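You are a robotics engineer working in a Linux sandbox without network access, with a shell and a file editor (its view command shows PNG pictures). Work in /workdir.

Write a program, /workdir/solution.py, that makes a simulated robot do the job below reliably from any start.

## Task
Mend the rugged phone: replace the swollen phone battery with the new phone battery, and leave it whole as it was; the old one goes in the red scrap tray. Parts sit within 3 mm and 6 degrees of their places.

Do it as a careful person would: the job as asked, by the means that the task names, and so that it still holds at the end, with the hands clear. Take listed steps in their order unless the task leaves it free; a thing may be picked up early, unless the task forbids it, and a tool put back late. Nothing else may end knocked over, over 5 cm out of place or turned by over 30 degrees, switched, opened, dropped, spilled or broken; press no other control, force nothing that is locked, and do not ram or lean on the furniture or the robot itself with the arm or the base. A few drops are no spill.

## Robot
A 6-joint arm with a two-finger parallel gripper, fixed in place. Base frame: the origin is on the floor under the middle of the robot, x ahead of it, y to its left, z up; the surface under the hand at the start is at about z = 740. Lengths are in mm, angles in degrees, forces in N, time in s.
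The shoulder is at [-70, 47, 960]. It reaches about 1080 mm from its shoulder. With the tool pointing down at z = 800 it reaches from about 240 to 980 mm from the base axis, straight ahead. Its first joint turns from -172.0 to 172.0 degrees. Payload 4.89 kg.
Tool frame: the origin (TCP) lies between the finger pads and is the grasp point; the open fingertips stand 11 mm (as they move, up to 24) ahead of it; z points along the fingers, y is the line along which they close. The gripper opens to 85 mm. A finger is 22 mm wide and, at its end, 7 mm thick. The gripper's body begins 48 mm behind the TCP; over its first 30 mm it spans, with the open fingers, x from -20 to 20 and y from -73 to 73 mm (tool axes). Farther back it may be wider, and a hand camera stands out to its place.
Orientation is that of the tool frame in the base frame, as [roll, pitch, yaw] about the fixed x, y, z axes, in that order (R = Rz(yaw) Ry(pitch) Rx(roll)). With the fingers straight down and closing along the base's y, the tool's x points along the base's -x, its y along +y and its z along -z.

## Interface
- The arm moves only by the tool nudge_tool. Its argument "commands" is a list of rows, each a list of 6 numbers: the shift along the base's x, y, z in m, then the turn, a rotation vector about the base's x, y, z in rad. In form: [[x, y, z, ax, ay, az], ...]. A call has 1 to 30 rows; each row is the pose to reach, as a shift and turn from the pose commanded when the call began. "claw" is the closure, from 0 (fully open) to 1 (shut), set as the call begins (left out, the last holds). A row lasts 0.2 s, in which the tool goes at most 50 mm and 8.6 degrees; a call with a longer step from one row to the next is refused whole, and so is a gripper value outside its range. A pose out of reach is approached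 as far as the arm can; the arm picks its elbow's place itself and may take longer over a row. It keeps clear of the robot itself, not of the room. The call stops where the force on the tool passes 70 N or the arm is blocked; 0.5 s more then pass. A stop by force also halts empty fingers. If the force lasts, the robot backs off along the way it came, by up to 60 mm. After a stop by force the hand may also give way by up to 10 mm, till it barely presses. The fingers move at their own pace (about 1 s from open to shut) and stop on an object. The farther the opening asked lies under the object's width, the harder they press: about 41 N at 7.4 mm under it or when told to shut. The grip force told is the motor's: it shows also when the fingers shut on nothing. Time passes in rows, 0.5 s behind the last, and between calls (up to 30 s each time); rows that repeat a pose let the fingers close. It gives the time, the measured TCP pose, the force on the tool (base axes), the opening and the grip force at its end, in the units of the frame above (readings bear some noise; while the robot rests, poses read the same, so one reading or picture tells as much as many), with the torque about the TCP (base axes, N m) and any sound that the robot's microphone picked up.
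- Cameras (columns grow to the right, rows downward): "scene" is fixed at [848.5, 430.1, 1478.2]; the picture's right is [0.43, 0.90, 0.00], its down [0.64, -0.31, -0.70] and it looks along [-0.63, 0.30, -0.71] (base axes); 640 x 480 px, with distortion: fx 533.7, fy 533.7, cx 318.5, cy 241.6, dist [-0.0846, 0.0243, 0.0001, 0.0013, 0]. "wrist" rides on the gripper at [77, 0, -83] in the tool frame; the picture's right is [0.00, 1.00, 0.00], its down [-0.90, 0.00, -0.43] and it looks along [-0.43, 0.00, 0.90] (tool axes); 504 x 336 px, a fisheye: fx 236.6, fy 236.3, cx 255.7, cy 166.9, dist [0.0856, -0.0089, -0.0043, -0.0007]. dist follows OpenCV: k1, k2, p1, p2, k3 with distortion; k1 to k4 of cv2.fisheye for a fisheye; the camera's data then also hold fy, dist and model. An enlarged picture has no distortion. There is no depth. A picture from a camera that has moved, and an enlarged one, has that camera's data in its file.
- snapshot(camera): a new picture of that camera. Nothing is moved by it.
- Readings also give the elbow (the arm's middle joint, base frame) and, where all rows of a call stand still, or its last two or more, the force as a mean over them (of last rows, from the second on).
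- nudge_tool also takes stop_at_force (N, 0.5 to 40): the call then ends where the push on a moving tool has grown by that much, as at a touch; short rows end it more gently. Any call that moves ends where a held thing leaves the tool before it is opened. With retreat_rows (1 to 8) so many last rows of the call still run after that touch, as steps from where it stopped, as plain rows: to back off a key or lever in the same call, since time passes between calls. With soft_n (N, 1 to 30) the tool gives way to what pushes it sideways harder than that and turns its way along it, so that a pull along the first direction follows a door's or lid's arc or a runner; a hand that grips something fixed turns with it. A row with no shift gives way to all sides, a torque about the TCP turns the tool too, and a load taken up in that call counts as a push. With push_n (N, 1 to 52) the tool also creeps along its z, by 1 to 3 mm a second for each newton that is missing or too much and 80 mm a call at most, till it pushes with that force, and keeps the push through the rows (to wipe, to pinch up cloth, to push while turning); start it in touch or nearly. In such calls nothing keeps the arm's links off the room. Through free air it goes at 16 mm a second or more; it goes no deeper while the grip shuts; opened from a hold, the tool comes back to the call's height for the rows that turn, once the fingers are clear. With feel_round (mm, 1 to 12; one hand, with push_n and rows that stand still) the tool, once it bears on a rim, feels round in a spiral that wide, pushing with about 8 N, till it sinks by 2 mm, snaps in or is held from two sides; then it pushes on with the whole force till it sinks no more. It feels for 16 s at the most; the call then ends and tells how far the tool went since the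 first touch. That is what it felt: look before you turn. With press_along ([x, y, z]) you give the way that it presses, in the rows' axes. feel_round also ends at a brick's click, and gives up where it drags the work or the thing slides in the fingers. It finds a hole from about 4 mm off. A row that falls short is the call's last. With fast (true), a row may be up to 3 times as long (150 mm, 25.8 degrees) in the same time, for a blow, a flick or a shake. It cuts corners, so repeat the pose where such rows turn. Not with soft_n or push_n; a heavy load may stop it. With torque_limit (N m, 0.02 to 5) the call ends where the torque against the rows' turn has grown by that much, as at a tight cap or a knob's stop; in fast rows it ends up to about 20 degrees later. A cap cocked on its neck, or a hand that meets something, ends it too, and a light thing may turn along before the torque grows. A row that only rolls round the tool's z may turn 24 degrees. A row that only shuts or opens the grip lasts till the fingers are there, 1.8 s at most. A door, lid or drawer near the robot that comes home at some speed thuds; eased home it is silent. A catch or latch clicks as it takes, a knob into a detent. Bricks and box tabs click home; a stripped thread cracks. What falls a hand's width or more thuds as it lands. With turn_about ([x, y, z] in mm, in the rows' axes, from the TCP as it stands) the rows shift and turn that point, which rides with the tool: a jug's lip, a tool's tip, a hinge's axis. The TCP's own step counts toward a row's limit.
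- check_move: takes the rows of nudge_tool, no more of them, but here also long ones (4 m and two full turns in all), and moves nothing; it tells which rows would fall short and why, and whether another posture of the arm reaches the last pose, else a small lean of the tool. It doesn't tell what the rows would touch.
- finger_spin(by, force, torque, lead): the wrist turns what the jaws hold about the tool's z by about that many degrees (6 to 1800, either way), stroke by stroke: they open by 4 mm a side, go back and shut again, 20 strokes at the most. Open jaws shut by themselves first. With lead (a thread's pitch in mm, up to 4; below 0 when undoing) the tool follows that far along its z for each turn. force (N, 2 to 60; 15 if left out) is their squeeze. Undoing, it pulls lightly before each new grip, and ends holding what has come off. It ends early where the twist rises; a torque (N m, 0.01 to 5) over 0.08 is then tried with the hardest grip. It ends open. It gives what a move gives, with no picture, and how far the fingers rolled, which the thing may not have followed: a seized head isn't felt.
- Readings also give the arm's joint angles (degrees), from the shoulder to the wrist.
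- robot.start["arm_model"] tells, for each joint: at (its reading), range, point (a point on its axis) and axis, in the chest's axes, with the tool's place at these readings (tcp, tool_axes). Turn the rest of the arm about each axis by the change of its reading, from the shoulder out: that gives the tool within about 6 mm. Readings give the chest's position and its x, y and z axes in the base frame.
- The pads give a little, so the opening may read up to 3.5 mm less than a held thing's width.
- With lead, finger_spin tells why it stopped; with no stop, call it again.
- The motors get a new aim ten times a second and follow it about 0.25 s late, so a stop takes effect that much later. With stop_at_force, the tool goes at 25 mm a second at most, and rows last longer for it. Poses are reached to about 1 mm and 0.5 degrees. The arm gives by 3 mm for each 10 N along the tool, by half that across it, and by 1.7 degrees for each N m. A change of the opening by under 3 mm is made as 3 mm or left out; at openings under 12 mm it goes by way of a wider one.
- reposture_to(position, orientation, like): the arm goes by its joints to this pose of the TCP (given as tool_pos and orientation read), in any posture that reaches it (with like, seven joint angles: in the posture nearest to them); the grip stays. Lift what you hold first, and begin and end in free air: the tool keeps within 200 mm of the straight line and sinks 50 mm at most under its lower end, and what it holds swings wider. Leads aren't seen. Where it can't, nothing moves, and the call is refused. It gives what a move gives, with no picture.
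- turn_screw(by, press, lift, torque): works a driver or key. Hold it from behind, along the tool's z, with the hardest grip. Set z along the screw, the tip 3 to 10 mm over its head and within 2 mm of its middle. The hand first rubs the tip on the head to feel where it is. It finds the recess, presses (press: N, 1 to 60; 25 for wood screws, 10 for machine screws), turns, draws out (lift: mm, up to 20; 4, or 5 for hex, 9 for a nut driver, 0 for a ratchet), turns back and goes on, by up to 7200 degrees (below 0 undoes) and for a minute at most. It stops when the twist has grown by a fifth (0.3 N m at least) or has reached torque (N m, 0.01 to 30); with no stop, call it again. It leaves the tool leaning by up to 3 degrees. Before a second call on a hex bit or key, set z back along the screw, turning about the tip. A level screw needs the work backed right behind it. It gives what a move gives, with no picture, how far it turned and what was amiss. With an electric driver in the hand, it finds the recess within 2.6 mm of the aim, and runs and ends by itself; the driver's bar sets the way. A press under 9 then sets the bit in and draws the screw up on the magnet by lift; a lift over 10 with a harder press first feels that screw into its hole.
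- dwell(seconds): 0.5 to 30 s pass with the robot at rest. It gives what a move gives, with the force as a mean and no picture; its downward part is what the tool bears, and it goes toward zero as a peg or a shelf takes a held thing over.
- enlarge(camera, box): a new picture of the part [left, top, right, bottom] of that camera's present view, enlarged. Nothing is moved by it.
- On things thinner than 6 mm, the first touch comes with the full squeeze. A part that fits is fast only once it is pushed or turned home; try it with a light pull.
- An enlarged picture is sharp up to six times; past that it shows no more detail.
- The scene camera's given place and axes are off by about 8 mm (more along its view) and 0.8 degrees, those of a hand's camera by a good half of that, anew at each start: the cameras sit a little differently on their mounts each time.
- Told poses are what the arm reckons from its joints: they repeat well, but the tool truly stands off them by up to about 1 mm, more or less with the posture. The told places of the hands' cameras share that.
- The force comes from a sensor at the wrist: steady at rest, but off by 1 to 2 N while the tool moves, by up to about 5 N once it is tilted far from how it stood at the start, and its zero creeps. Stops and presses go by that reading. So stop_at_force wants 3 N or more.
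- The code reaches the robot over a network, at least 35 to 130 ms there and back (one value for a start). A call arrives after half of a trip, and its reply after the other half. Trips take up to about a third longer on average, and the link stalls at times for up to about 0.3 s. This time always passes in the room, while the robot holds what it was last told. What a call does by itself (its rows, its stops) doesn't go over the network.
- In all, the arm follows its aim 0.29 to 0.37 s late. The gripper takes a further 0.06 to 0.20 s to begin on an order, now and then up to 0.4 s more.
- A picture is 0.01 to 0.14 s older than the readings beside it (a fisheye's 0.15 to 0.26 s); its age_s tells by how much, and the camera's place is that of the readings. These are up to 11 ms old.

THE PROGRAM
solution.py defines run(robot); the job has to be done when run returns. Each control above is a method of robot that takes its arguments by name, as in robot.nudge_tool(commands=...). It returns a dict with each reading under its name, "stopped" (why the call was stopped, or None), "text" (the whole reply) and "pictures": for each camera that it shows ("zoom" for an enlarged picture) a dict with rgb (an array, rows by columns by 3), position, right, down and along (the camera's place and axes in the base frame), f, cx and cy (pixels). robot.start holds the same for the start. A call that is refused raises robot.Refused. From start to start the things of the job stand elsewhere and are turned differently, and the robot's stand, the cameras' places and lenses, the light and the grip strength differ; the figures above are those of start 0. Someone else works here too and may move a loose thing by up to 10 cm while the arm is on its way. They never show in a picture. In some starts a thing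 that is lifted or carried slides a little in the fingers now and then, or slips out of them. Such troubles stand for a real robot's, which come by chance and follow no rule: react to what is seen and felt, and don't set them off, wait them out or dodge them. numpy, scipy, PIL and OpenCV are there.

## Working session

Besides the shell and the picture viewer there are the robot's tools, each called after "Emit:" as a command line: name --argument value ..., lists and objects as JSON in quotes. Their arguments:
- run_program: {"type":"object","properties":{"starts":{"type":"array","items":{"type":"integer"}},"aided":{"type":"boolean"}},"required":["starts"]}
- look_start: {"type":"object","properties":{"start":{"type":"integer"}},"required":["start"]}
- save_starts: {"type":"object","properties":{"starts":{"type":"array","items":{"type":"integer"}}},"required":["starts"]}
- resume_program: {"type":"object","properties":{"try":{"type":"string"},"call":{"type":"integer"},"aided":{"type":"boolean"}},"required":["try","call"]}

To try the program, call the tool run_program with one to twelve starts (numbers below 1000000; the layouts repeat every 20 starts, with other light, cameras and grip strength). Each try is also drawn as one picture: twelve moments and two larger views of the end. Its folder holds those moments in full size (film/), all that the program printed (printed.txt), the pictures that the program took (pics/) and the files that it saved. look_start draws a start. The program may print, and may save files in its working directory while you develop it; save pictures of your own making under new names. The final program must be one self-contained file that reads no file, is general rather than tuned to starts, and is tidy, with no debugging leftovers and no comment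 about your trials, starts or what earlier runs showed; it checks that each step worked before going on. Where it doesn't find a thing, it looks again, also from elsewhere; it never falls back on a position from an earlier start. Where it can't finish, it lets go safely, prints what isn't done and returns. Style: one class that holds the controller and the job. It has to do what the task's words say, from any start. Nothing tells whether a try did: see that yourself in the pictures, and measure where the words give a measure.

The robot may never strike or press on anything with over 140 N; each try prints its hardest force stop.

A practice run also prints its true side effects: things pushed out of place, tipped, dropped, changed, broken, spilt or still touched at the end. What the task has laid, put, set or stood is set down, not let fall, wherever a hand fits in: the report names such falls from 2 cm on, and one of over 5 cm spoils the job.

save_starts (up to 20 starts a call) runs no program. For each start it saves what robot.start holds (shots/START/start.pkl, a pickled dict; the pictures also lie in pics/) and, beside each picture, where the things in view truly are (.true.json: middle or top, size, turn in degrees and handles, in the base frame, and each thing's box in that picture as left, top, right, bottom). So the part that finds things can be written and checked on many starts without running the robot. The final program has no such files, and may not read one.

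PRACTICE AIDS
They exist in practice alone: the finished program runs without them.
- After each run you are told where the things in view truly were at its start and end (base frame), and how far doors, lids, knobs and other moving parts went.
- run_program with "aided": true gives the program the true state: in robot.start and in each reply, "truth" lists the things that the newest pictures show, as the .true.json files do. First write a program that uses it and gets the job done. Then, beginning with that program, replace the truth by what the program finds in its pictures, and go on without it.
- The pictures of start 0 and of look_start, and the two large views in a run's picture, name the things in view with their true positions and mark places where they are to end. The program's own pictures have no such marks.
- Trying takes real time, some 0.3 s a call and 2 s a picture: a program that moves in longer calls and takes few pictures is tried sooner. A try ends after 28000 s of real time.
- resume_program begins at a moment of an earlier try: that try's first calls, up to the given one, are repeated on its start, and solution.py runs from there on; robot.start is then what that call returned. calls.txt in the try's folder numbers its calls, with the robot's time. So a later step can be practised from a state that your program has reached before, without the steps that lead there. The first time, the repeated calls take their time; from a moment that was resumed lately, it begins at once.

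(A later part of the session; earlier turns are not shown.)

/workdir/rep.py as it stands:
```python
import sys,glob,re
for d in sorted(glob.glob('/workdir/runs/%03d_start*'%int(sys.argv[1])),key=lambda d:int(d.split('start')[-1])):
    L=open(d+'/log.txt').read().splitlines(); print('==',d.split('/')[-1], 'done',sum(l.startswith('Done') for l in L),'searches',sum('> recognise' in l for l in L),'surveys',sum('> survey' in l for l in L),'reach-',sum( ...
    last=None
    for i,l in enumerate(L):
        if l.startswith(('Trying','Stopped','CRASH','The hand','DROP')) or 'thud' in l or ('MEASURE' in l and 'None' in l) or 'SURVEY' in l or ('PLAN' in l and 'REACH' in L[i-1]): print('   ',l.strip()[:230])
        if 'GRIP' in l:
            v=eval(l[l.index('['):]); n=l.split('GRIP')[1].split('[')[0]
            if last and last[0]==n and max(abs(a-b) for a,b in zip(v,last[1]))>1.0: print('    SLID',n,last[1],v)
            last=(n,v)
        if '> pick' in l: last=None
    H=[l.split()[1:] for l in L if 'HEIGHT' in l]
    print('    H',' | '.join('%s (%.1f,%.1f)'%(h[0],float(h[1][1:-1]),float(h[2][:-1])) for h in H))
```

Emit:
run_program --starts '[3,8,9,10,11,12,13,14]' --aided true

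```text
start 3: the program ran to its end; ended at 912 s after 509 calls; force stops 0; side effects: none; picture: runs/020_start3/film.png
truly, at the start (base frame, mm): new phone battery middle [-6.0, 434.0, 744.0], turned -150.0 degrees; phone back cover middle [210.0, 545.0, 776.0], turned 0.0 degrees; red scrap tray top [435.0, 560.0, 744.0], turned 0.0 degrees; scrap tray middle [435.0, 560.0, 751.0], turned 0.0 degrees; speed controller middle [635.0, 520.0, 744.0], turned 0.0 degrees; motor arm middle [756.0, 512.0, 757.0], turned -178.0 degrees
truly, at the end (base frame, mm): phone back cover middle [210.0, 545.0, 776.0], turned 0.0 degrees; swollen phone battery middle [434.0, 560.0, 748.0], turned 0.0 degrees; red scrap tray top [435.0, 560.0, 744.0], turned 0.0 degrees; scrap tray middle [435.0, 560.0, 751.0], turned 0.0 degrees; speed controller middle [635.0, 520.0, 744.0], turned 0.0 degrees; flight controller middle [635.0, 610.0, 744.0], turned 0.0 degrees; drone camera middle [635.0, 683.0, 752.0], turned 0.0 degrees; motor arm middle [756.0, 570.0, 757.0], turned 178.0 degrees; motor arm middle [756.0, 512.0, 757.0], turned -178.0 degrees; motor arm middle [756.0, 635.0, 757.0], turned -179.0 degrees; motor arm middle [756.0, 695.0, 757.0], turned 179.0 degrees; leaflet middle [86.0, 789.0, 873.0], turned 16.0 degrees
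DROP connector shield [-99.78, -108.29, 19.2, 0.1, 0.0, -0.08]
Trying again: the connector shield slipped out of the fingers.
DROP battery connector [-27.42, -13.64, 19.5, 0.1, 0.0, 0.07]
Trying again: the battery connector slipped out of the fingers.
DROP swollen battery [124.41, 7.56, 18.9, 0.0, 0.1, 0.01]
Trying again: the swollen battery slipped out of the fingers.
Trying again: the fingers found no room beside the new battery.
DROP new battery [-230.82, -62.32, 19.13, -0.01, -0.13, -137.99]
Trying again: the new battery slipped out of the fingers.
DROP battery connector [-31.08, -71.57, 18.81, -0.0, -0.05, -0.21]
Trying again: the battery connector slipped out of the fingers.
solution.py:1214: UserWarning: Gimbal lock detected. Setting third angle to zero since it is not possible to uniquely determine all angles.
  print('  PLAN %.0fs' % (time.process_time() - t), a[0].name, 'axis', r[0].hold.axis, 'grasp', _rel(T @ FINGERS_DOWN), 'room %.1f' % self.room(apply(T, finger_points(r[0].hold.width))).min(), 'goal', _rel(r[1] @ FINGERS_DOWN), 'part', _rel(r[1] @ r[0].in_hand))
DROP connector shield [-61.68, -55.56, 18.69, -0.09, -0.07, 20.05]
Trying again: the connector shield slipped out of the fingers.
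DROP back cover [4.04, -132.44, 19.53, -0.1, -0.02, 0.0]
Trying again: the back cover slipped out of the fingers.

start 8: the program ran to its end; ended at 653 s after 386 calls; force stops 0; side effects: none; picture: runs/020_start8/film.png
truly, at the start (base frame, mm): new phone battery middle [143.0, 365.0, 744.0], turned 106.0 degrees; phone back cover middle [260.0, 545.0, 776.0], turned 0.0 degrees; red scrap tray top [485.0, 560.0, 744.0], turned 0.0 degrees; scrap tray middle [485.0, 560.0, 751.0], turned 0.0 degrees
truly, at the end (base frame, mm): phone back cover middle [260.0, 545.0, 776.0], turned 0.0 degrees; swollen phone battery middle [485.0, 559.0, 748.0], turned 0.0 degrees; red scrap tray top [485.0, 560.0, 744.0], turned 0.0 degrees; scrap tray middle [485.0, 560.0, 751.0], turned 0.0 degrees; speed controller middle [685.0, 520.0, 744.0], turned 0.0 degrees; flight controller middle [685.0, 610.0, 744.0], turned 0.0 degrees; drone camera middle [685.0, 682.0, 752.0], turned 0.0 degrees; motor arm middle [806.0, 570.0, 757.0], turned 178.0 degrees; motor arm middle [806.0, 511.0, 757.0], turned -178.0 degrees; motor arm middle [806.0, 635.0, 757.0], turned -179.0 degrees; motor arm middle [806.0, 695.0, 757.0], turned 179.0 degrees; leaflet middle [243.0, 844.0, 873.0], turned 6.0 degrees
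DROP connector shield [-22.61, -39.54, 18.6, 0.0, 0.0, 0.0]
Trying again: the connector shield slipped out of the fingers.
DROP battery connector [-31.14, -71.8, 18.8, -0.0, 0.0, -0.08]
Trying again: the battery connector slipped out of the fingers.
DROP new battery [-64.66, -112.97, 19.16, 0.19, -0.25, 66.32]
Trying again: the new battery slipped out of the fingers.
DROP connector shield [6.18, -62.75, 18.79, 0.01, 0.01, 0.1]
Trying again: the connector shield slipped out of the fingers.
DROP back cover [19.08, -189.98, 19.44, -0.0, 0.02, -0.02]
Trying again: the back cover slipped out of the fingers.

start 9: the program ran to its end; ended at 919 s after 499 calls; force stops 0; side effects: none; picture: runs/020_start9/film.png
truly, at the start (base frame, mm): new phone battery middle [-15.0, 580.0, 744.0], turned 176.0 degrees; phone back cover middle [210.0, 645.0, 776.0], turned 0.0 degrees; red scrap tray top [435.0, 660.0, 744.0], turned 0.0 degrees
truly, at the end (base frame, mm): phone back cover middle [210.0, 645.0, 776.0], turned 0.0 degrees; swollen phone battery middle [435.0, 660.0, 748.0], turned 0.0 degrees; red scrap tray top [435.0, 660.0, 744.0], turned 0.0 degrees; scrap tray middle [435.0, 660.0, 751.0], turned 0.0 degrees; speed controller middle [635.0, 620.0, 744.0], turned 0.0 degrees; flight controller middle [635.0, 710.0, 744.0], turned 0.0 degrees; drone camera middle [635.0, 783.0, 752.0], turned 0.0 degrees; motor arm middle [756.0, 670.0, 757.0], turned 178.0 degrees; motor arm middle [756.0, 612.0, 757.0], turned -178.0 degrees; motor arm middle [756.0, 735.0, 757.0], turned -179.0 degrees; motor arm middle [756.0, 795.0, 757.0], turned 179.0 degrees; leaflet middle [133.0, 919.0, 873.0], turned -2.0 degrees
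DROP connector shield [-22.76, -53.34, 19.2, -0.0, 0.0, -0.02]
Trying again: the connector shield slipped out of the fingers.
DROP battery connector [-29.06, -28.87, 18.9, -0.0, 0.0, -0.0]
Trying again: the battery connector slipped out of the fingers.
DROP swollen battery [167.87, 10.68, 18.9, -0.1, 0.0, 0.03]
Trying again: the swollen battery slipped out of the fingers.
DROP new battery [-152.36, -45.44, 18.76, 0.09, 0.01, -130.54]
Trying again: the new battery slipped out of the fingers.
DROP battery connector [-46.29, -25.92, 18.51, -0.1, 0.17, 39.33]
Trying again: the battery connector slipped out of the fingers.
DROP back cover [0.34, -175.06, 18.97, 0.0, 0.03, 0.07]
Trying again: the back cover slipped out of the fingers.

start 10: the program ran to its end; ended at 1289 s after 609 calls; force stops 0; side effects: none; picture: runs/020_start10/film.png
truly, at the start (base frame, mm): new phone battery middle [63.0, 666.0, 744.0], turned 180.0 degrees; phone back cover middle [210.0, 545.0, 776.0], turned 0.0 degrees; red scrap tray top [435.0, 560.0, 744.0], turned 0.0 degrees
truly, at the end (base frame, mm): phone back cover middle [210.0, 545.0, 776.0], turned 0.0 degrees; swollen phone battery middle [435.0, 560.0, 748.0], turned 0.0 degrees; red scrap tray top [435.0, 560.0, 744.0], turned 0.0 degrees; scrap tray middle [435.0, 560.0, 751.0], turned 0.0 degrees; speed controller middle [635.0, 520.0, 744.0], turned 0.0 degrees; flight controller middle [635.0, 610.0, 744.0], turned 0.0 degrees; drone camera middle [635.0, 683.0, 752.0], turned 0.0 degrees; leaflet middle [326.0, 811.0, 873.0], turned -2.0 degrees; motor arm middle [756.0, 570.0, 757.0], turned 178.0 degrees; motor arm middle [756.0, 512.0, 757.0], turned -178.0 degrees; motor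 arm middle [756.0, 635.0, 757.0], turned -179.0 degrees; motor arm middle [756.0, 695.0, 757.0], turned 179.0 degrees
DROP connector shield [15.45, -60.36, 19.3, 0.0, 0.0, 0.09]
Trying again: the connector shield slipped out of the fingers.
Trying again: the fingers found no room beside the connector shield.
DROP battery connector [-30.25, -56.81, 18.9, 0.1, -0.0, -0.05]
Trying again: the battery connector slipped out of the fingers.
DROP swollen battery [95.23, 6.05, 18.8, -0.0, 0.1, -0.04]
Trying again: the swollen battery slipped out of the fingers.
DROP new battery [-28.69, 36.97, 18.96, 0.0, -0.01, -55.12]
Trying again: the new battery slipped out of the fingers.
DROP battery connector [-39.95, -105.36, 19.72, -0.1, 0.03, 132.91]
Trying again: the battery connector slipped out of the fingers.
Trying again: the battery connector slipped out of the fingers.
DROP connector shield [-53.41, -48.54, 18.7, -0.09, 0.03, -0.07]
Trying again: the connector shield slipped out of the fingers.
DROP back cover [1.68, -44.4, 19.17, -0.1, 0.42, -0.42]
Trying again: the back cover slipped out of the fingers.

start 11: the program ran to its end; ended at 669 s after 410 calls; force stops 0; side effects: none; picture: runs/020_start11/film.png
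truly, at the start (base frame, mm): new phone battery middle [75.0, 734.0, 744.0], turned -165.0 degrees; phone back cover middle [210.0, 645.0, 776.0], turned 0.0 degrees; red scrap tray top [435.0, 660.0, 744.0], turned 0.0 degrees
truly, at the end (base frame, mm): phone back cover middle [210.0, 645.0, 776.0], turned 0.0 degrees; swollen phone battery middle [435.0, 659.0, 748.0], turned 0.0 degrees; red scrap tray top [435.0, 660.0, 744.0], turned 0.0 degrees; scrap tray middle [435.0, 660.0, 751.0], turned 0.0 degrees; speed controller middle [635.0, 620.0, 744.0], turned 0.0 degrees; flight controller middle [635.0, 710.0, 744.0], turned 0.0 degrees; drone camera middle [635.0, 783.0, 752.0], turned 0.0 degrees; motor arm middle [756.0, 670.0, 757.0], turned 178.0 degrees; motor arm middle [756.0, 612.0, 757.0], turned -178.0 degrees; motor arm middle [756.0, 735.0, 757.0], turned -179.0 degrees; motor arm middle [756.0, 795.0, 757.0], turned 179.0 degrees; leaflet middle [98.0, 915.0, 873.0], turned 8.0 degrees
DROP connector shield [-21.06, -12.79, 19.2, 0.1, -0.0, -0.08]
Trying again: the connector shield slipped out of the fingers.
DROP battery connector [-40.57, -25.15, 19.1, 0.2, -0.0, -0.02]
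Trying again: the battery connector slipped out of the fingers.
DROP swollen battery [66.71, 3.15, 19.1, 0.0, 0.0, 0.35]
Trying again: the swollen battery slipped out of the fingers.
DROP connector shield [-24.53, -107.0, 18.66, 0.01, 0.05, 0.2]
Trying again: the connector shield slipped out of the fingers.
Trying again: the fingers didn't close on the connector shield.
DROP back cover [-0.64, -14.5, 18.96, -0.0, 0.13, -0.03]
Trying again: the back cover slipped out of the fingers.

start 12: the program ran to its end; ended at 960 s after 518 calls; force stops 0; side effects: none; picture: runs/020_start12/film.png
truly, at the start (base frame, mm): new phone battery middle [349.0, 718.0, 744.0], turned -20.0 degrees; phone back cover middle [310.0, 595.0, 776.0], turned 0.0 degrees; red scrap tray top [535.0, 610.0, 744.0], turned 0.0 degrees
truly, at the end (base frame, mm): phone back cover middle [310.0, 595.0, 776.0], turned 0.0 degrees; swollen phone battery middle [535.0, 610.0, 748.0], turned 0.0 degrees; red scrap tray top [535.0, 610.0, 744.0], turned 0.0 degrees; scrap tray middle [535.0, 610.0, 751.0], turned 0.0 degrees; speed controller middle [735.0, 570.0, 744.0], turned 0.0 degrees; flight controller middle [735.0, 660.0, 744.0], turned 0.0 degrees; drone camera middle [735.0, 732.0, 752.0], turned 0.0 degrees; motor arm middle [856.0, 620.0, 757.0], turned 178.0 degrees; motor arm middle [856.0, 561.0, 757.0], turned -178.0 degrees; motor arm middle [856.0, 684.0, 757.0], turned -179.0 degrees; motor arm middle [856.0, 745.0, 757.0], turned 179.0 degrees; leaflet middle [309.0, 868.0, 873.0], turned 1.0 degrees
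DROP connector shield [-21.43, -13.69, 19.1, 0.0, 0.0, -0.06]
Trying again: the connector shield slipped out of the fingers.
DROP battery connector [-39.8, -25.53, 19.0, 0.2, 0.0, -0.12]
Trying again: the battery connector slipped out of the fingers.
DROP new battery [29.94, 55.16, 18.67, -0.01, -0.05, -8.96]
Trying again: the new battery slipped out of the fingers.
DROP battery connector [-81.3, -102.09, 19.0, 0.0, 0.06, -0.56]
Trying again: the battery connector slipped out of the fingers.
DROP connector shield [-21.35, -13.37, 19.07, 0.0, 0.1, 0.09]
Trying again: the connector shield slipped out of the fingers.

start 13: the program ran to its end; ended at 791 s after 442 calls; force stops 0; side effects: none; picture: runs/020_start13/film.png
truly, at the start (base frame, mm): new phone battery middle [149.0, 565.0, 744.0], turned 28.0 degrees; phone back cover middle [360.0, 595.0, 776.0], turned 0.0 degrees; red scrap tray top [585.0, 610.0, 744.0], turned 0.0 degrees
truly, at the end (base frame, mm): phone back cover middle [360.0, 595.0, 776.0], turned 0.0 degrees; swollen phone battery middle [585.0, 610.0, 748.0], turned 0.0 degrees; red scrap tray top [586.0, 610.0, 744.0], turned 0.0 degrees; scrap tray middle [586.0, 610.0, 751.0], turned 0.0 degrees; speed controller middle [785.0, 570.0, 744.0], turned 0.0 degrees; flight controller middle [785.0, 660.0, 744.0], turned 0.0 degrees; drone camera middle [785.0, 732.0, 752.0], turned 0.0 degrees; motor arm middle [906.0, 620.0, 757.0], turned 178.0 degrees; motor arm middle [906.0, 561.0, 757.0], turned -178.0 degrees; motor arm middle [906.0, 684.0, 757.0], turned -179.0 degrees; motor arm middle [906.0, 745.0, 757.0], turned 179.0 degrees; leaflet middle [290.0, 869.0, 873.0], turned 15.0 degrees
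DROP connector shield [-25.79, -107.36, 19.3, 0.1, 0.0, -0.03]
Trying again: the connector shield slipped out of the fingers.
DROP battery connector [-29.82, -99.16, 19.0, 0.1, 0.0, -0.14]
Trying again: the battery connector slipped out of the fingers.
DROP swollen battery [109.24, 6.33, 18.5, -0.0, 0.1, -0.01]
Trying again: the swollen battery slipped out of the fingers.
DROP new battery [-6.33, -3.36, 18.65, 0.2, 0.02, 3.65]
Trying again: the new battery slipped out of the fingers.
DROP battery connector [-28.78, -13.94, 19.01, 0.2, -0.05, -1.9]
Trying again: the battery connector slipped out of the fingers.
DROP connector shield [-62.41, -85.72, 18.66, 0.01, 0.2, -0.06]
Trying again: the connector shield slipped out of the fingers.

start 14: the program ran to its end; ended at 850 s after 453 calls; force stops 0; side effects: none; picture: runs/020_start14/film.png
truly, at the start (base frame, mm): new phone battery middle [200.0, 369.0, 744.0], turned 27.0 degrees; phone back cover middle [260.0, 545.0, 776.0], turned 0.0 degrees; red scrap tray top [485.0, 560.0, 744.0], turned 0.0 degrees; leaflet middle [320.0, 765.0, 873.0], turned 12.0 degrees; scrap tray middle [485.0, 560.0, 751.0], turned 0.0 degrees
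truly, at the end (base frame, mm): phone back cover middle [260.0, 545.0, 776.0], turned 0.0 degrees; swollen phone battery middle [485.0, 560.0, 748.0], turned 0.0 degrees; red scrap tray top [485.0, 560.0, 744.0], turned 0.0 degrees; scrap tray middle [485.0, 560.0, 751.0], turned 0.0 degrees; speed controller middle [685.0, 520.0, 744.0], turned 0.0 degrees; flight controller middle [685.0, 610.0, 744.0], turned 0.0 degrees; drone camera middle [685.0, 682.0, 752.0], turned 0.0 degrees; leaflet middle [320.0, 765.0, 873.0], turned 12.0 degrees; motor arm middle [806.0, 570.0, 757.0], turned 178.0 degrees; motor arm middle [806.0, 511.0, 757.0], turned -178.0 degrees; motor arm middle [806.0, 635.0, 757.0], turned -179.0 degrees; motor arm middle [806.0, 695.0, 757.0], turned 179.0 degrees
DROP connector shield [-10.89, -26.26, 19.1, 0.0, 0.0, -0.01]
Trying again: the connector shield slipped out of the fingers.
DROP battery connector [-35.01, -10.83, 18.3, 0.1, 0.0, -0.09]
Trying again: the battery connector slipped out of the fingers.
Trying again: the fingers didn't close on the battery connector.
DROP new battery [-22.66, -94.06, 18.67, -0.0, 0.24, 14.46]
Trying again: the new battery slipped out of the fingers.
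Trying again: the new battery sits too low in the fingers.
DROP battery connector [-59.68, -44.59, 18.63, -0.1, -0.08, -0.08]
Trying again: the battery connector slipped out of the fingers.
DROP connector shield [-1.39, -53.43, 18.8, 0.11, 0.21, 0.04]
Trying again: the connector shield slipped out of the fingers.
```

```bash
cd /workdir; python3 rep.py 20 | cut -c1-200 | grep -v "^    DROP\|slipped out"
```

```text
== 020_start3 done 10 searches 9 surveys 9 reach- 0 ['t912']
    SURVEY connector shield [-103.37, -111.07, -22.0, 0.0, 0.0, 40.2]
    SURVEY battery connector [-20.58, -5.06, 1.59, -8.05, -8.71, 6.03]
    PLAN 2s battery connector axis 1 grasp [-29.63, -2.01, 28.77, -7.96, -0.0, 4.8] room 2.2 goal [-35.97, -114.0, 6.46, 0.0, 8.79, 0.0] part [-31.5, -114.0, -22.0, 0.0, 0.0, -0.0]
    SURVEY swollen battery [125.19, 10.02, 2.66, -4.97, -0.34, -3.67]
    PLAN 2s swollen battery axis 1 grasp [125.29, 11.91, 24.34, -4.97, 0.0, -3.7] room 2.2 goal [225.43, 15.74, 3.83, 0.0, 0.35, 0.01] part [225.31, 15.74, -17.93, 0.0, 0.0, 0.01]
    MEASURE new battery None
    MEASURE new battery None
    Trying again: the fingers found no room beside the new battery.
    MEASURE new battery None
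    SURVEY new battery [-229.92, -62.37, -23.53, 0.74, 0.49, -137.76]
    PLAN 1s new battery axis 1 grasp [-230.15, -62.15, 1.23, -0.74, 0.0, 42.23] room 1.0 goal [56.19, -116.0, 2.76, 0.0, 0.49, 0.0] part [56.0, -116.0, -22.0, -0.0, 0.0, 180.0]
    SURVEY battery connector [-74.96, -69.66, -16.4, 153.85, -89.17, -148.07]
    PLAN 1s battery connector axis 2 grasp [-80.01, -70.17, 4.54, -0.74, 0.0, 95.78] room 2.2 goal [-24.05, -113.87, 5.0, 0.0, 0.37, 90.0] part [-19.25, -114.0, -16.0, -0.0, -90.0, 0.0]
    SURVEY battery connector [-19.5, -113.91, -16.58, -179.71, -88.06, 179.61]
    PLAN 2s battery connector axis 1 grasp [-36.27, -113.88, 5.86, -0.01, -27.5, -0.09] room 1.5 goal [-12.2, -114.0, 2.15, 0.0, 48.44, 0.0] part [-29.9, -114.0, -19.57, 0.0, -16.0, -0.0]
    SURVEY battery connector [-30.0, -114.08, -22.0, 0.0, 0.0, -0.25]
    SURVEY connector shield [-56.76, -47.91, -10.18, 26.49, -0.48, 2.63]
    PLAN 2s connector shield axis 0 grasp [-56.66, -54.99, 16.84, -0.48, -9.17, 92.7] room 2.2 goal [-114.0, -120.28, 5.34, 0.0, 17.33, 90.0] part [-114.0, -126.0, -22.0, 0.0, 0.0, -0.0]
    SURVEY back cover [4.45, -132.17, -22.0, 0.0, 0.0, 0.03]
    H 0.06 (0.3,0.4) | 1.37 (-0.1,0.6) | 1.34 (-0.2,-0.2) | 0.91 (0.3,0.3)
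== 020_start8 done 10 searches 11 surveys 5 reach- 0 ['t653']
    SURVEY connector shield [-23.4, -39.61, -8.83, 28.38, 0.56, -0.92]
    PLAN 2s connector shield axis 0 grasp [-23.39, -54.85, 16.78, 0.57, -9.17, 88.99] room 2.2 goal [34.0, -127.23, 7.77, 0.0, 19.22, 90.0] part [34.0, -126.0, -22.0, 0.0, 0.0, -0.0]
    SURVEY battery connector [-44.26, -78.68, -22.0, 0.0, 0.0, 12.08]
    MEASURE new battery None
    MEASURE new battery None
    MEASURE new battery None
    MEASURE new battery None
    SURVEY new battery [-54.55, -117.06, -22.0, 0.0, 0.0, 63.64]
    MEASURE battery connector None
    SURVEY connector shield [77.9, -80.44, -21.69, 0.1, 7.21, -39.64]
    PLAN 1s connector shield axis 0 grasp [80.77, -82.83, 7.78, 7.21, 0.0, 50.36] room 2.2 goal [-42.0, -121.96, 7.71, 0.0, 0.1, 90.0] part [-42.0, -122.0, -22.0, 0.0, 0.0, -0.0]
    SURVEY back cover [18.94, -189.76, -22.0, 0.0, 0.0, 0.03]
    H 0.06 (0.1,0.3) | 1.42 (0.4,0.3) | 0.84 (-0.2,0.1) | 0.96 (0.2,0.4)
== 020_start9 done 10 searches 7 surveys 8 reach- 0 ['t919']
    SURVEY connector shield [-26.11, -40.12, -7.89, 28.37, 3.75, -6.87]
    PLAN 2s connector shield axis 0 grasp [-26.68, -58.56, 17.12, 3.95, -18.29, 81.89] room 1.8 goal [28.0, -130.27, 8.79, 0.0, 10.03, 90.0] part [28.0, -126.0, -22.0, 0.0, 0.0, -0.0]
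    SURVEY battery connector [-41.36, 13.27, 10.16, -179.02, -13.63, -5.08]
    PLAN 2s battery connector axis 1 grasp [-36.17, 12.48, 30.48, -0.97, -9.17, 175.31] room 0.9 goal [-6.3, -116.0, 1.61, 0.0, 51.2, 0.0] part [-21.37, -116.0, -12.99, 180.0, -74.0, -180.0]
    SURVEY battery connector [-18.18, -116.59, -15.63, -125.67, -86.35, 123.73]
    PLAN 2s battery connector axis 1 grasp [-38.63, -114.81, 4.79, 4.26, 45.75, -178.95] room 1.2 goal [-37.04, -116.0, 4.46, 0.0, -30.3, -0.0] part [-22.1, -116.0, -20.35, -0.0, -16.0, -180.0]
    SURVEY battery connector [-19.71, -116.74, -22.35, -3.1, 1.35, 178.94]
    PLAN 2s battery connector axis 1 grasp [-19.86, -118.23, 5.11, 3.1, 0.0, -0.99] room 2.1 goal [-19.97, -116.0, 5.49, 0.0, 1.35, 0.0] part [-20.5, -116.0, -22.0, -0.0, 0.0, 180.0]
    SURVEY swollen battery [178.37, 8.38, -6.94, -1.95, 18.29, -0.03]
    PLAN 1s swollen battery axis 1 grasp [185.68, 9.16, 15.13, -1.95, 18.32, -0.03] room 2.2 goal [225.15, 14.74, 5.26, 0.0, 0.04, 0.07] part [225.14, 14.74, -18.0, 0.0, 0.0, 0.07]
    SURVEY new battery [-154.88, -46.76, -22.0, 0.0, 0.0, -125.54]
    SLID  new battery  [-0.07, -0.17, -23.33, 0.39, -0.09, -179.94] [-0.04, -0.13, -23.41, 0.38, -0.31, 179.97]
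    SLID  new battery  [-0.04, -0.13, -23.41, 0.38, -0.31, 179.97] [-0.02, -0.1, -23.47, 0.37, -0.34, -179.93]
    MEASURE battery connector None
    SURVEY battery connector [-38.33, -14.5, 1.71, 0.63, -13.47, 30.31]
    PLAN 2s battery connector axis 1 grasp [-39.18, -15.36, 30.57, 0.61, 0.0, 30.45] room 1.9 goal [-31.91, -114.0, 6.34, 0.0, 13.48, 0.0] part [-37.5, -114.0, -22.0, 0.0, 0.0, -0.0]
    SURVEY back cover [0.24, -175.0, -22.0, 0.0, 0.0, -0.01]
    H 3.89 (1.0,-0.4) | 3.63 (0.7,-0.8) | 3.81 (1.8,-0.4) | -0.42 (-0.7,0.6) | 0.91 (0.0,-0.1) | 0.84 (-0.2,-0.1) | 1.16 (-0.1,-0.2)
== 020_start10 done 10 searches 7 surveys 14 reach- 4 ['t1289']
    SURVEY connector shield [16.54, -44.94, -6.94, 33.95, -2.26, -0.88]
    PLAN 2s connector shield axis 0 grasp [15.36, -55.99, 18.74, -2.38, -18.32, 89.87] room 1.7 goal [-94.0, -114.83, 5.5, 0.0, 15.62, 90.0] part [-94.0, -120.0, -22.0, 0.0, 0.0, -0.0]
    Trying again: the fingers found no room beside the connector shield.
    SURVEY connector shield [15.95, -45.12, -6.39, 33.84, 0.81, 1.15]
    PLAN 2s connector shield axis 0 grasp [16.6, -59.68, 19.46, 0.91, -27.5, 90.73] room 2.2 goal [-102.0, -117.71, 7.58, 0.0, 6.34, 90.0] part [-102.0, -120.0, -22.0, 0.0, 0.0, -0.0]
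    SURVEY battery connector None
    SURVEY battery connector None
    SURVEY swollen battery [94.76, 6.97, 3.19, 0.16, 0.48, 1.7]
    PLAN 2s swollen battery axis 0 grasp [94.89, 6.97, 18.77, 0.48, 0.0, 91.7] room 2.2 goal [224.85, 15.15, -2.39, 0.0, 0.16, 90.01] part [224.85, 15.12, -17.97, 0.0, 0.0, 0.01]
    SURVEY new battery [-36.24, 72.6, -9.35, -3.06, -19.67, -79.36]
    PLAN 1s new battery axis 1 grasp [-36.37, 79.59, 11.26, 3.03, 18.31, 100.57] room 2.2 goal [29.55, -116.0, 0.02, 0.0, -1.37, -0.0] part [30.0, -116.0, -21.74, -0.0, 0.0, -180.0]
    SLID  new battery  [-0.68, 0.1, -23.13, 0.21, -0.31, -179.79] [-0.91, 0.16, -25.38, 0.2, -0.45, 179.99]
    SURVEY battery connector [-8.07, -146.72, -12.15, 179.57, -1.27, -58.83]
    PLAN 2s battery connector axis 1 grasp [-3.73, -153.6, 7.06, 0.45, -18.33, 121.02] room 2.2 goal [66.56, -106.0, 0.92, 0.0, 54.4, 0.0] part [50.63, -106.0, -12.55, 180.0, -74.0, -180.0]
    SURVEY battery connector [53.81, -106.22, -15.72, -125.47, -86.92, 124.62]
    PLAN 3s battery connector axis 1 grasp [37.06, -104.97, 6.72, -2.83, -27.47, 0.42] room 1.5 goal [55.76, -106.0, 2.18, 0.0, 48.29, 0.0] part [38.1, -106.0, -19.59, 0.0, -16.0, -0.0]
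    SURVEY battery connector [36.98, -105.66, -22.0, 0.0, 0.0, -2.15]
    SURVEY battery connector [-26.25, -3.11, 0.66, -8.44, -2.02, -8.67]
    PLAN 1s battery connector axis 1 grasp [-29.71, 1.75, 29.35, -8.44, -0.0, -8.97] room 2.2 goal [-36.64, -114.0, 7.13, 0.0, 2.05, 0.0] part [-33.5, -114.0, -22.0, 0.0, 0.0, -0.0]
    SURVEY connector shield [-31.58, -110.25, -9.14, 179.78, 0.37, 13.82]
    PLAN 4s connector shield axis 1 grasp [-34.06, -110.83, 0.45, -0.22, -0.0, 13.82] room 2.1 goal [23.49, -119.94, -0.21, -0.22, 0.0, 0.0] part [26.04, -119.98, -9.81, 179.78, 0.37, -0.0]
    SURVEY connector shield [29.27, -120.85, -9.6, -179.98, -0.3, 0.93]
    PLAN 3s connector shield axis 1 grasp [38.25, -120.7, 1.17, 0.04, 55.0, 0.96] room 2.1 goal [9.6, -120.0, 0.7, 0.0, -32.74, -0.0] part [20.0, -120.0, -8.7, -180.0, -88.04, -0.0]
    SURVEY connector shield [15.07, -119.16, -14.09, -0.3, 80.96, -0.25]
    PLAN 1s connector shield axis 1 grasp [34.55, -119.13, 2.08, -0.07, 45.83, -0.0] room 2.1 goal [13.1, -120.0, 0.34, 0.0, -35.12, -0.0] part [26.0, -120.0, -21.44, 0.0, 0.0, 0.0]
    SURVEY back cover [2.38, -52.77, -4.72, 29.54, -0.06, -0.19]
    PLAN 2s back cover axis 1 grasp [2.29, -72.79, 30.61, 29.54, 0.0, -0.16] room 1.5 goal [10.02, -222.0, 18.61, 0.0, 0.06, 0.0] part [10.0, -222.0, -22.0, 0.0, 0.0, -0.0]
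    H 0.42 (0.8,-0.1) | 1.24 (0.1,0.0) | 0.89 (0.2,0.5) | 1.26 (0.0,0.4)
== 020_start11 done 10 searches 7 surveys 5 reach- 0 ['t669']
    SURVEY connector shield [-22.45, -5.32, 0.0, 0.0, 0.0, -0.71]
    SURVEY battery connector [-39.73, -30.56, 1.13, -10.4, -1.64, -2.7]
    PLAN 2s battery connector axis 1 grasp [-39.6, -25.33, 29.66, -10.39, 0.0, -3.0] room 2.2 goal [-88.8, -114.0, 6.99, 0.0, 1.67, 0.0] part [-89.5, -114.0, -22.0, 0.0, 0.0, -0.0]
    SURVEY swollen battery [66.51, 3.08, 3.9, 0.44, -0.52, 2.42]
    PLAN 2s swollen battery axis 0 grasp [66.37, 3.05, 19.48, -0.52, -0.0, 92.42] room 2.2 goal [224.95, 15.39, -2.34, 0.0, 0.44, 90.02] part [224.95, 15.3, -17.92, 0.0, 0.0, 0.02]
    SURVEY connector shield [-23.99, -99.84, -22.0, 0.0, 0.0, 6.97]
    Trying again: the fingers didn't close on the connector shield.
    MEASURE connector shield None
    SURVEY back cover [-0.48, -27.13, 5.04, 11.41, 0.38, -2.17]
    PLAN 2s back cover axis 1 grasp [-0.64, -35.16, 44.84, 11.41, 0.0, -2.25] room 1.4 goal [-0.13, -234.0, 18.61, 0.0, -0.39, -0.0] part [0.0, -234.0, -22.0, 0.0, 0.0, 0.0]
    H -0.06 (0.1,0.0) | 1.34 (0.7,0.3) | 1.02 (-0.3,0.0) | 1.15 (-0.3,0.3)
== 020_start12 done 10 searches 20 surveys 10 reach- 0 ['t960']
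    SURVEY connector shield [-20.94, -14.68, 7.0, 8.2, 0.37, 1.12]
    PLAN 4s connector shield axis 0 grasp [-20.72, -15.96, 36.62, 0.37, 0.0, 91.12] room 2.2 goal [-24.0, -117.05, 7.5, 0.0, 8.2, 90.0] part [-24.0, -120.0, -22.0, 0.0, 0.0, -0.0]
    SURVEY battery connector [-41.18, -24.94, -0.13, 0.84, -2.58, -0.86]
    PLAN 2s battery connector axis 1 grasp [-41.42, -25.39, 30.36, 0.84, -0.0, -0.82] room 1.7 goal [-86.35, -116.0, 8.47, 0.0, 2.58, 0.0] part [-87.5, -116.0, -22.0, 0.0, 0.0, -0.0]
    SURVEY new battery [39.94, 71.24, -15.75, -15.77, -1.41, -3.35]
    PLAN 2s new battery axis 0 grasp [39.71, 74.32, 1.03, -1.43, 9.16, 86.42] room 2.2 goal [58.0, -117.62, -5.01, 0.0, -6.61, 90.0] part [58.0, -116.0, -22.0, -0.0, 0.0, 0.0]
    SURVEY battery connector None
    SURVEY battery connector None
    MEASURE battery connector None
    MEASURE battery connector None
    MEASURE battery connector None
    MEASURE battery connector None
    MEASURE battery connector None
    MEASURE battery connector None
    MEASURE battery connector None
    MEASURE battery connector None
    MEASURE battery connector None
    MEASURE battery connector None
    MEASURE battery connector None
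    MEASURE battery connector None
    MEASURE battery connector None
    MEASURE battery connector None
    SURVEY battery connector [-154.3, -105.43, -12.61, -179.02, -0.45, -172.92]
    PLAN 2s battery connector axis 1 grasp [-162.34, -106.09, 6.6, -1.04, -18.33, 7.42] room 2.0 goal [56.77, -100.0, 0.73, 0.0, 55.21, 0.0] part [40.63, -100.0, -12.44, 180.0, -74.0, -180.0]
    SURVEY battery connector [43.32, -99.55, -15.61, -139.82, -87.56, 138.0]
    PLAN 3s battery connector axis 1 grasp [26.57, -98.39, 6.83, -1.77, -27.49, -1.03] room 1.9 goal [45.78, -100.0, 2.17, 0.0, 48.36, 0.0] part [28.1, -100.0, -19.58, 0.0, -16.0, -0.0]
    SURVEY battery connector [28.18, -99.72, -22.0, 0.0, 0.0, -1.16]
    SURVEY connector shield None
    SURVEY connector shield [-18.63, -15.51, 7.54, 8.09, -1.09, 10.57]
    PLAN 3s connector shield axis 1 grasp [-23.01, -19.46, 29.15, 8.19, -9.07, 9.42] room 2.1 goal [-28.62, -120.0, -0.07, 0.0, -8.07, -0.0] part [-24.0, -120.0, -22.0, 0.0, 0.0, 0.0]
    H 0.00 (0.6,-0.3) | 1.33 (0.4,0.1) | 1.10 (0.3,0.1) | 0.89 (0.1,0.3)
== 020_start13 done 10 searches 7 surveys 7 reach- 2 ['t791']
    SURVEY connector shield [-24.84, -111.59, -19.62, -0.39, 48.28, 12.22]
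    PLAN 2s connector shield axis 1 grasp [-14.86, -109.27, 2.59, -0.32, 36.67, 12.32] room 2.1 goal [-89.76, -122.0, 0.43, 0.0, -11.61, -0.0] part [-80.0, -122.0, -22.0, 0.0, 0.0, 0.0]
    SURVEY battery connector [-39.72, -102.3, -22.0, 0.0, 0.0, -13.08]
    SURVEY swollen battery [118.56, 23.47, -4.93, -14.78, 17.93, -4.7]
    PLAN 1s swollen battery axis 1 grasp [125.89, 28.83, 16.49, -14.77, 17.77, -4.66] room 0.9 goal [225.52, 15.32, 5.26, 0.0, -0.17, 0.16] part [225.58, 15.32, -18.0, 0.0, -0.0, 0.16]
    SURVEY new battery [-2.69, 0.29, 2.53, 0.61, 4.25, 3.7]
    PLAN 1s new battery axis 0 grasp [-1.42, 0.34, 19.56, 4.25, 0.0, 93.7] room 0.5 goal [48.0, -113.85, -4.92, 0.0, 0.61, 90.0] part [48.0, -114.0, -22.0, 0.0, 0.0, -0.0]
    SURVEY battery connector [-23.06, -6.79, 1.43, -7.68, -8.3, 4.07]
    PLAN 1s battery connector axis 1 grasp [-27.97, -3.41, 28.63, -7.6, 0.0, 2.95] room 2.2 goal [-30.18, -114.0, 5.84, 0.0, 8.37, 0.0] part [-29.5, -114.0, -22.0, 0.0, 0.0, -0.0]
    MEASURE connector shield None
    SURVEY connector shield [-58.88, -86.52, -19.08, 0.05, 48.36, 6.31]
    PLAN 1s connector shield axis 1 grasp [-51.36, -85.71, 8.52, 0.04, 0.0, 6.27] room -1.0 goal [-10.93, -122.0, 4.49, 0.0, -40.36, -0.0] part [1.16, -122.0, -21.44, 0.0, 8.0, 0.0]
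    SURVEY connector shield [1.79, -121.58, -22.0, 0.0, 0.0, -0.13]
    H -0.04 (-0.3,0.2) | 1.55 (0.1,0.2) | 0.80 (-0.1,0.3) | 1.05 (0.4,0.2)
== 020_start14 done 10 searches 6 surveys 8 reach- 0 ['t850']
    SURVEY connector shield [-11.85, -21.25, 2.21, 24.66, 0.34, -1.76]
    PLAN 3s connector shield axis 0 grasp [-12.0, -31.99, 31.48, 0.36, -18.33, 88.13] room 0.9 goal [24.0, -117.55, 9.07, 0.0, 6.33, 90.0] part [24.0, -120.0, -22.0, -0.0, 0.0, -0.0]
    SURVEY battery connector [-35.65, -13.39, 1.8, 11.37, -0.94, -1.38]
    PLAN 2s battery connector axis 1 grasp [-35.86, -19.4, 31.7, 11.37, -0.0, -1.19] room -0.3 goal [-101.07, -100.0, 8.5, 0.0, 0.96, 0.0] part [-101.5, -100.0, -22.0, 0.0, 0.0, -0.0]
    Trying again: the fingers didn't close on the battery connector.
    SURVEY battery connector [-39.14, -17.77, 1.0, 8.98, -1.58, 9.32]
    PLAN 1s battery connector axis 1 grasp [-38.49, -22.49, 31.12, 8.98, 0.0, 9.57] room 0.5 goal [-100.79, -100.0, 8.49, 0.0, 1.6, 0.0] part [-101.5, -100.0, -22.0, 0.0, 0.0, -0.0]
    SURVEY new battery [-32.14, -91.3, -22.0, 0.0, 0.0, 16.94]
    Trying again: the new battery sits too low in the fingers.
    SURVEY battery connector [-96.54, -71.62, -15.71, 136.26, -88.04, 82.94]
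    PLAN 1s battery connector axis 2 grasp [-87.37, -74.46, 5.17, 1.41, 0.0, 129.19] room 2.2 goal [-31.95, -124.49, 4.81, 0.0, -1.35, 90.0] part [-36.75, -116.0, -16.0, 180.0, -90.0, 0.0]
    SURVEY battery connector [-36.55, -116.39, -15.49, 137.66, -88.49, 41.24]
    PLAN 2s battery connector axis 1 grasp [-16.05, -116.42, 5.05, -1.46, 45.82, -2.14] room 2.1 goal [-40.68, -116.0, 4.75, 0.0, -29.28, -0.0] part [-26.1, -116.0, -20.35, -0.0, -16.0, -180.0]
    SURVEY battery connector [-25.53, -115.87, -22.0, 0.0, 0.0, -179.01]
    SURVEY connector shield [-17.11, -79.23, -22.0, 0.0, 0.0, 94.58]
    H -0.42 (-0.1,0.3) | 1.24 (0.1,0.1) | 0.91 (-0.0,0.3) | 1.06 (0.4,0.5)
```

```bash
cd /workdir; grep -n -B62 "found no room" runs/020_start3/log.txt | cut -c1-170; echo; grep -n -B14 -A8 "sits too low" runs/020_start14/log.txt | cut -c1-170
```

```text
325-  MEASURE swollen battery [224.73, 15.9, -18.0, 0.0, 0.0, 0.16]
326-Done: put the swollen battery in the scrap tray.
327-  > free_spots new battery
328-    #171 t312 [235.59, 15.64, 58.5, 0.1, -0.1, 0.19] err [0.7, -0.7, 0.5] F [-0.3, -0.3, 0.4] op 85.1 0.1 j6 44.1  
329-    #172 t315 [27.6, -169.0, 237.9, 0.1, -0.1, 0.19] err [0.4, -0.5, -0.1] F [-0.7, 0.0, 0.0] op 85.1 0.1 j6 45.9  
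330-  SPOTS [[56.0, -116.0], [116.0, -116.0], [152.0, -166.0]]
331-  > observe new battery
332-  > recognise new battery
333-      fit new battery marks pic [42] 10 score 0.66 [223.36, 25.29, -22.98, 0.01, -0.01, -1.45]
334-      fit new battery marks pic [42] 10 score 0.28 [74.85, -9.96, -22.11, -0.0, 0.0, -89.58]
335-      fit new battery marks pic [42] 10 score 0.36 [45.14, -183.45, -21.9, 0.0, -0.0, -0.87]
336-      fit new battery marks pic [42] 10 score 0.59 [205.95, 31.31, -20.6, -0.01, -0.08, 89.96]
337-      fit new battery marks pic [42] 10 score 0.33 [100.36, 25.34, -21.74, 0.01, 0.0, 95.16]
338-      fit new battery marks pic [43] 10 score 0.61 [223.66, 25.32, -26.15, 0.01, 0.03, -0.63]
339-      likeness -3.68
340-      fit new battery marks pic [44] 10 score 0.32 [206.95, 30.4, -18.49, -0.01, -0.18, 89.5]
341-      likeness -1.42
342-    #177 t318 [19.92, -0.42, 208.3, 0.1, -0.1, 0.19] err [-0.1, -0.4, 0.3] F [-0.6, -0.7, 1.0] op 85.1 0.1 j6 59.1  
343-  > recognise new battery
344-      fit new battery marks pic [45] 10 score 0.41 [79.3, 0.39, -16.59, 0.02, 0.0, -87.79]
345-      fit new battery marks pic [45] 10 score 0.40 [-49.34, 0.82, -21.19, 0.01, 0.0, -91.79]
346-      fit new battery marks pic [45] 10 score 0.28 [-75.75, 18.45, -21.97, 0.0, 0.0, 90.12]
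347-      fit new battery marks pic [45] 10 score 0.31 [81.73, -18.1, -21.38, 0.03, -0.0, -88.74]
348-      fit new battery marks pic [45] 10 score 0.28 [-75.7, 0.91, -21.57, 0.0, 0.0, 89.98]
349-      fit new battery marks pic [46] 10 score 0.29 [77.65, 0.13, -14.01, 0.02, 0.02, -89.89]
350-      likeness 3.27
351-      fit new battery marks pic [47] 10 score 0.38 [-48.14, 1.53, -26.47, 0.02, -0.0, -90.0]
352-      likeness 2.42
353-  > measure new battery
354-  MEASURE new battery None
355-    #181 t320 [19.98, 19.28, 208.2, 0.1, -0.1, 0.19] err [-0.0, -0.7, 0.2] F [-0.6, -0.2, -0.3] op 85.1 0.1 j6 60.1  
356-  > recognise new battery
357-      fit new battery marks pic [48] 10 score 0.36 [-49.37, -0.11, -21.35, 0.0, -0.0, -91.97]
358-      fit new battery marks pic [48] 10 score 0.26 [-75.97, 18.02, -21.86, -0.0, 0.01, 90.41]
359-      fit new battery marks pic [48] 10 score 0.25 [83.5, -18.24, -21.49, 0.01, 0.02, -90.18]
360-      fit new battery marks pic [48] 10 score 0.27 [81.97, -1.29, -18.71, 0.01, 0.01, -89.67]
361-      fit new battery marks pic [48] 10 score 0.24 [-75.9, 0.07, -21.83, 0.0, 0.01, 90.04]
362-  > measure new battery
363-  MEASURE new battery None
364-    #183 t323 [-170.12, 19.47, 208.1, 0.1, -0.1, 0.19] err [-0.1, -0.5, 0.1] F [-0.2, 0.1, 0.7] op 85.1 0.1 j6 78.3  
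365-  > recognise new battery
366-      fit new battery marks pic [49] 10 score 0.95 [-216.75, -109.85, -19.53, -0.11, -0.05, -150.4]
367-      fit new battery marks pic [49] 10 score 0.55 [-201.49, -136.86, -25.28, 0.05, -0.03, 30.63]
368-      fit new battery marks pic [49] 10 score 0.42 [-44.0, -0.5, -18.46, 0.01, 0.01, -93.92]
369-      fit new battery marks pic [49] 10 score 0.43 [-230.51, 177.55, -20.64, 0.01, 0.0, 4.11]
370-      fit new battery marks pic [49] 10 score 0.27 [-94.19, -18.51, -21.7, 0.01, 0.02, -88.45]
371-      fit new battery marks pic [50] 10 score 1.00 [-216.18, -111.02, -22.32, -0.42, -0.13, -149.94]
372-      likeness 6.67
373-  > measure new battery
374-    #186 t325 [-207.01, -106.19, 57.9, -0.0, 0.0, 29.89] err [0.5, -0.2, -0.1] F [-0.5, 0.1, 0.8] op 85.1 0.0 j6 50.0  
375-    #187 t326 [-207.01, -106.19, 52.6, 0.1, 0.0, 29.99] err [0.5, -0.2, -0.4] F [-0.5, 0.2, 0.7] op 85.1 0.0 j6 50.0  
376-      fit new battery marks pic [51] 0.15 score 0.93 [-216.0, -110.7, -22.03, -0.0, -0.01, -150.14]
377-      likeness 4.70
378-      fit new battery marks pic [51] 10 score 1.00 [-214.87, -110.18, -24.62, -1.33, 1.78, -149.66]
379-  MEASURE new battery [-216.0, -110.7, -22.0, 0.0, 0.0, -150.14]
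380-  > pick
381-    #189 t327 [-207.01, -106.09, 58.4, 0.1, -0.1, 29.99] err [0.5, -0.1, 0.4] F [-0.4, -0.5, -0.2] op 85.1 0.0 j6 50.0  
382-    #190 t329 [-215.4, -111.21, 58.3, 0.1, 0.0, 29.99] err [0.6, -0.5, 0.3] F [0.0, 0.1, 0.5] op 55.1 0.1 j6 51.0  
383-    #191 t330 [-215.3, -111.21, 15.3, 0.1, 0.0, 29.99] err [0.7, -0.5, 0.5] F [0.0, -0.5, 1.1] op 55.1 0.1 j6 50.9  
384-    #192 t332 [-215.3, -111.21, 15.3, 0.1, 0.0, 29.99] err [0.7, -0.5, 0.5] F [0.0, -0.4, 1.0] op 55.1 0.1 j6 51.0  
385-    #193 t333 [-216.0, -110.31, 15.4, 0.1, 0.0, 29.99] err [0.5, 0.0, 0.6] F [-0.3, -0.2, 1.0] op 55.1 0.1 j6 51.1  
386-    #194 t334 [-216.6, -110.51, 5.8, 0.2, 0.0, 29.99] err [0.0, 0.0, 0.0] F [-0.4, -0.2, 2.0] op 55.1 0.1 j6 51.1 stopped in row 6: the force on the tool changed by a
387:Trying again: the fingers found no room beside the new battery.

402-      fit new battery marks pic [53] 10 score 1.00 [-31.87, -91.21, -22.55, -0.17, -0.37, 16.93]
403-  MEASURE new battery [-32.14, -91.3, -22.0, 0.0, 0.0, 16.94]
404-  SURVEY new battery [-32.14, -91.3, -22.0, 0.0, 0.0, 16.94]
405-  > pick
406-    #215 t399 [-23.46, -88.19, 58.3, -0.0, -0.2, 16.92] err [-0.4, 0.3, 0.3] F [-0.1, -0.2, -0.2] op 85.2 0.0 j6 36.0  
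407-    #216 t400 [-32.36, -90.98, 58.2, -0.0, -0.2, 16.92] err [-0.2, 0.3, 0.2] F [0.4, -0.2, -0.3] op 55.2 0.1 j6 36.7  
408-    #217 t402 [-32.26, -90.88, 15.1, -0.0, -0.2, 16.92] err [-0.1, 0.4, 0.3] F [-0.1, -0.3, -0.7] op 55.2 0.0 j6 36.7  
409-    #218 t403 [-32.26, -90.88, 15.2, -0.0, -0.2, 16.92] err [-0.1, 0.4, 0.4] F [-0.1, -0.1, -0.7] op 55.2 0.1 j6 36.6  
410-    #219 t405 [-32.46, -90.88, 3.3, 0.1, -0.2, 16.92] err [0.0, 0.0, 0.0] F [-0.3, -0.6, -0.2] op 55.2 0.2 j6 36.6 stopped in row 6: the force on the tool changed by 
411-    #220 t407 [-32.46, -90.88, 3.5, -0.0, -0.2, 16.92] err [0.0, 0.0, 0.2] F [-0.4, -0.3, 0.1] op 46.0 37.2 j6 36.6  
412-  > check_grip
413-      fit new battery marks pic [54] 0.2 score 1.00 [-32.39, -90.82, -22.03, -0.0, 0.04, 17.13]
414-  GRIP new battery [-0.0, 0.03, -25.53, -0.0, 0.24, 0.21]
415-    #222 t409 [-32.26, -91.18, 13.1, -0.0, -0.2, 16.92] err [0.2, -0.3, -0.2] F [0.0, 0.0, -1.3] op 46.0 36.9 j6 36.6  
416:Trying again: the new battery sits too low in the fingers.
417-  > set_down
418-    #223 t411 [-32.46, -91.58, 44.4, -0.0, -0.2, 16.92] err [0.0, -0.7, -0.2] F [0.1, 0.3, -1.3] op 46.0 36.5 j6 36.6  
419-    #224 t413 [-92.29, -181.99, 44.0, -0.0, -0.2, 16.92] err [-0.2, 0.1, -0.6] F [-0.3, 0.4, -0.9] op 46.0 36.6 j6 35.7  
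420-    #225 t416 [-92.39, -182.09, 13.7, -0.0, -0.2, 16.92] err [-0.3, -0.0, 0.1] F [-0.1, -0.5, -0.4] op 46.0 36.8 j6 35.7  
421-    #226 t418 [-92.39, -181.89, 3.6, 0.1, -0.2, 16.92] err [0.0, 0.0, 0.0] F [-0.4, -0.3, 0.3] op 46.0 37.0 j6 35.7 stopped in row 9: the force on the tool changed by
422-  > release
423-    #227 t420 [-92.39, -181.89, 3.6, -0.0, -0.2, 16.92] err [0.0, 0.0, 0.0] F [-0.1, -0.3, 0.0] op 54.0 0.1 j6 35.7  
424-    #228 t421 [-92.39, -182.09, 17.5, 0.1, -0.3, 16.92] err [0.0, -0.2, -0.1] F [-0.3, 0.0, -0.5] op 54.0 0.1 j6 35.7  
```

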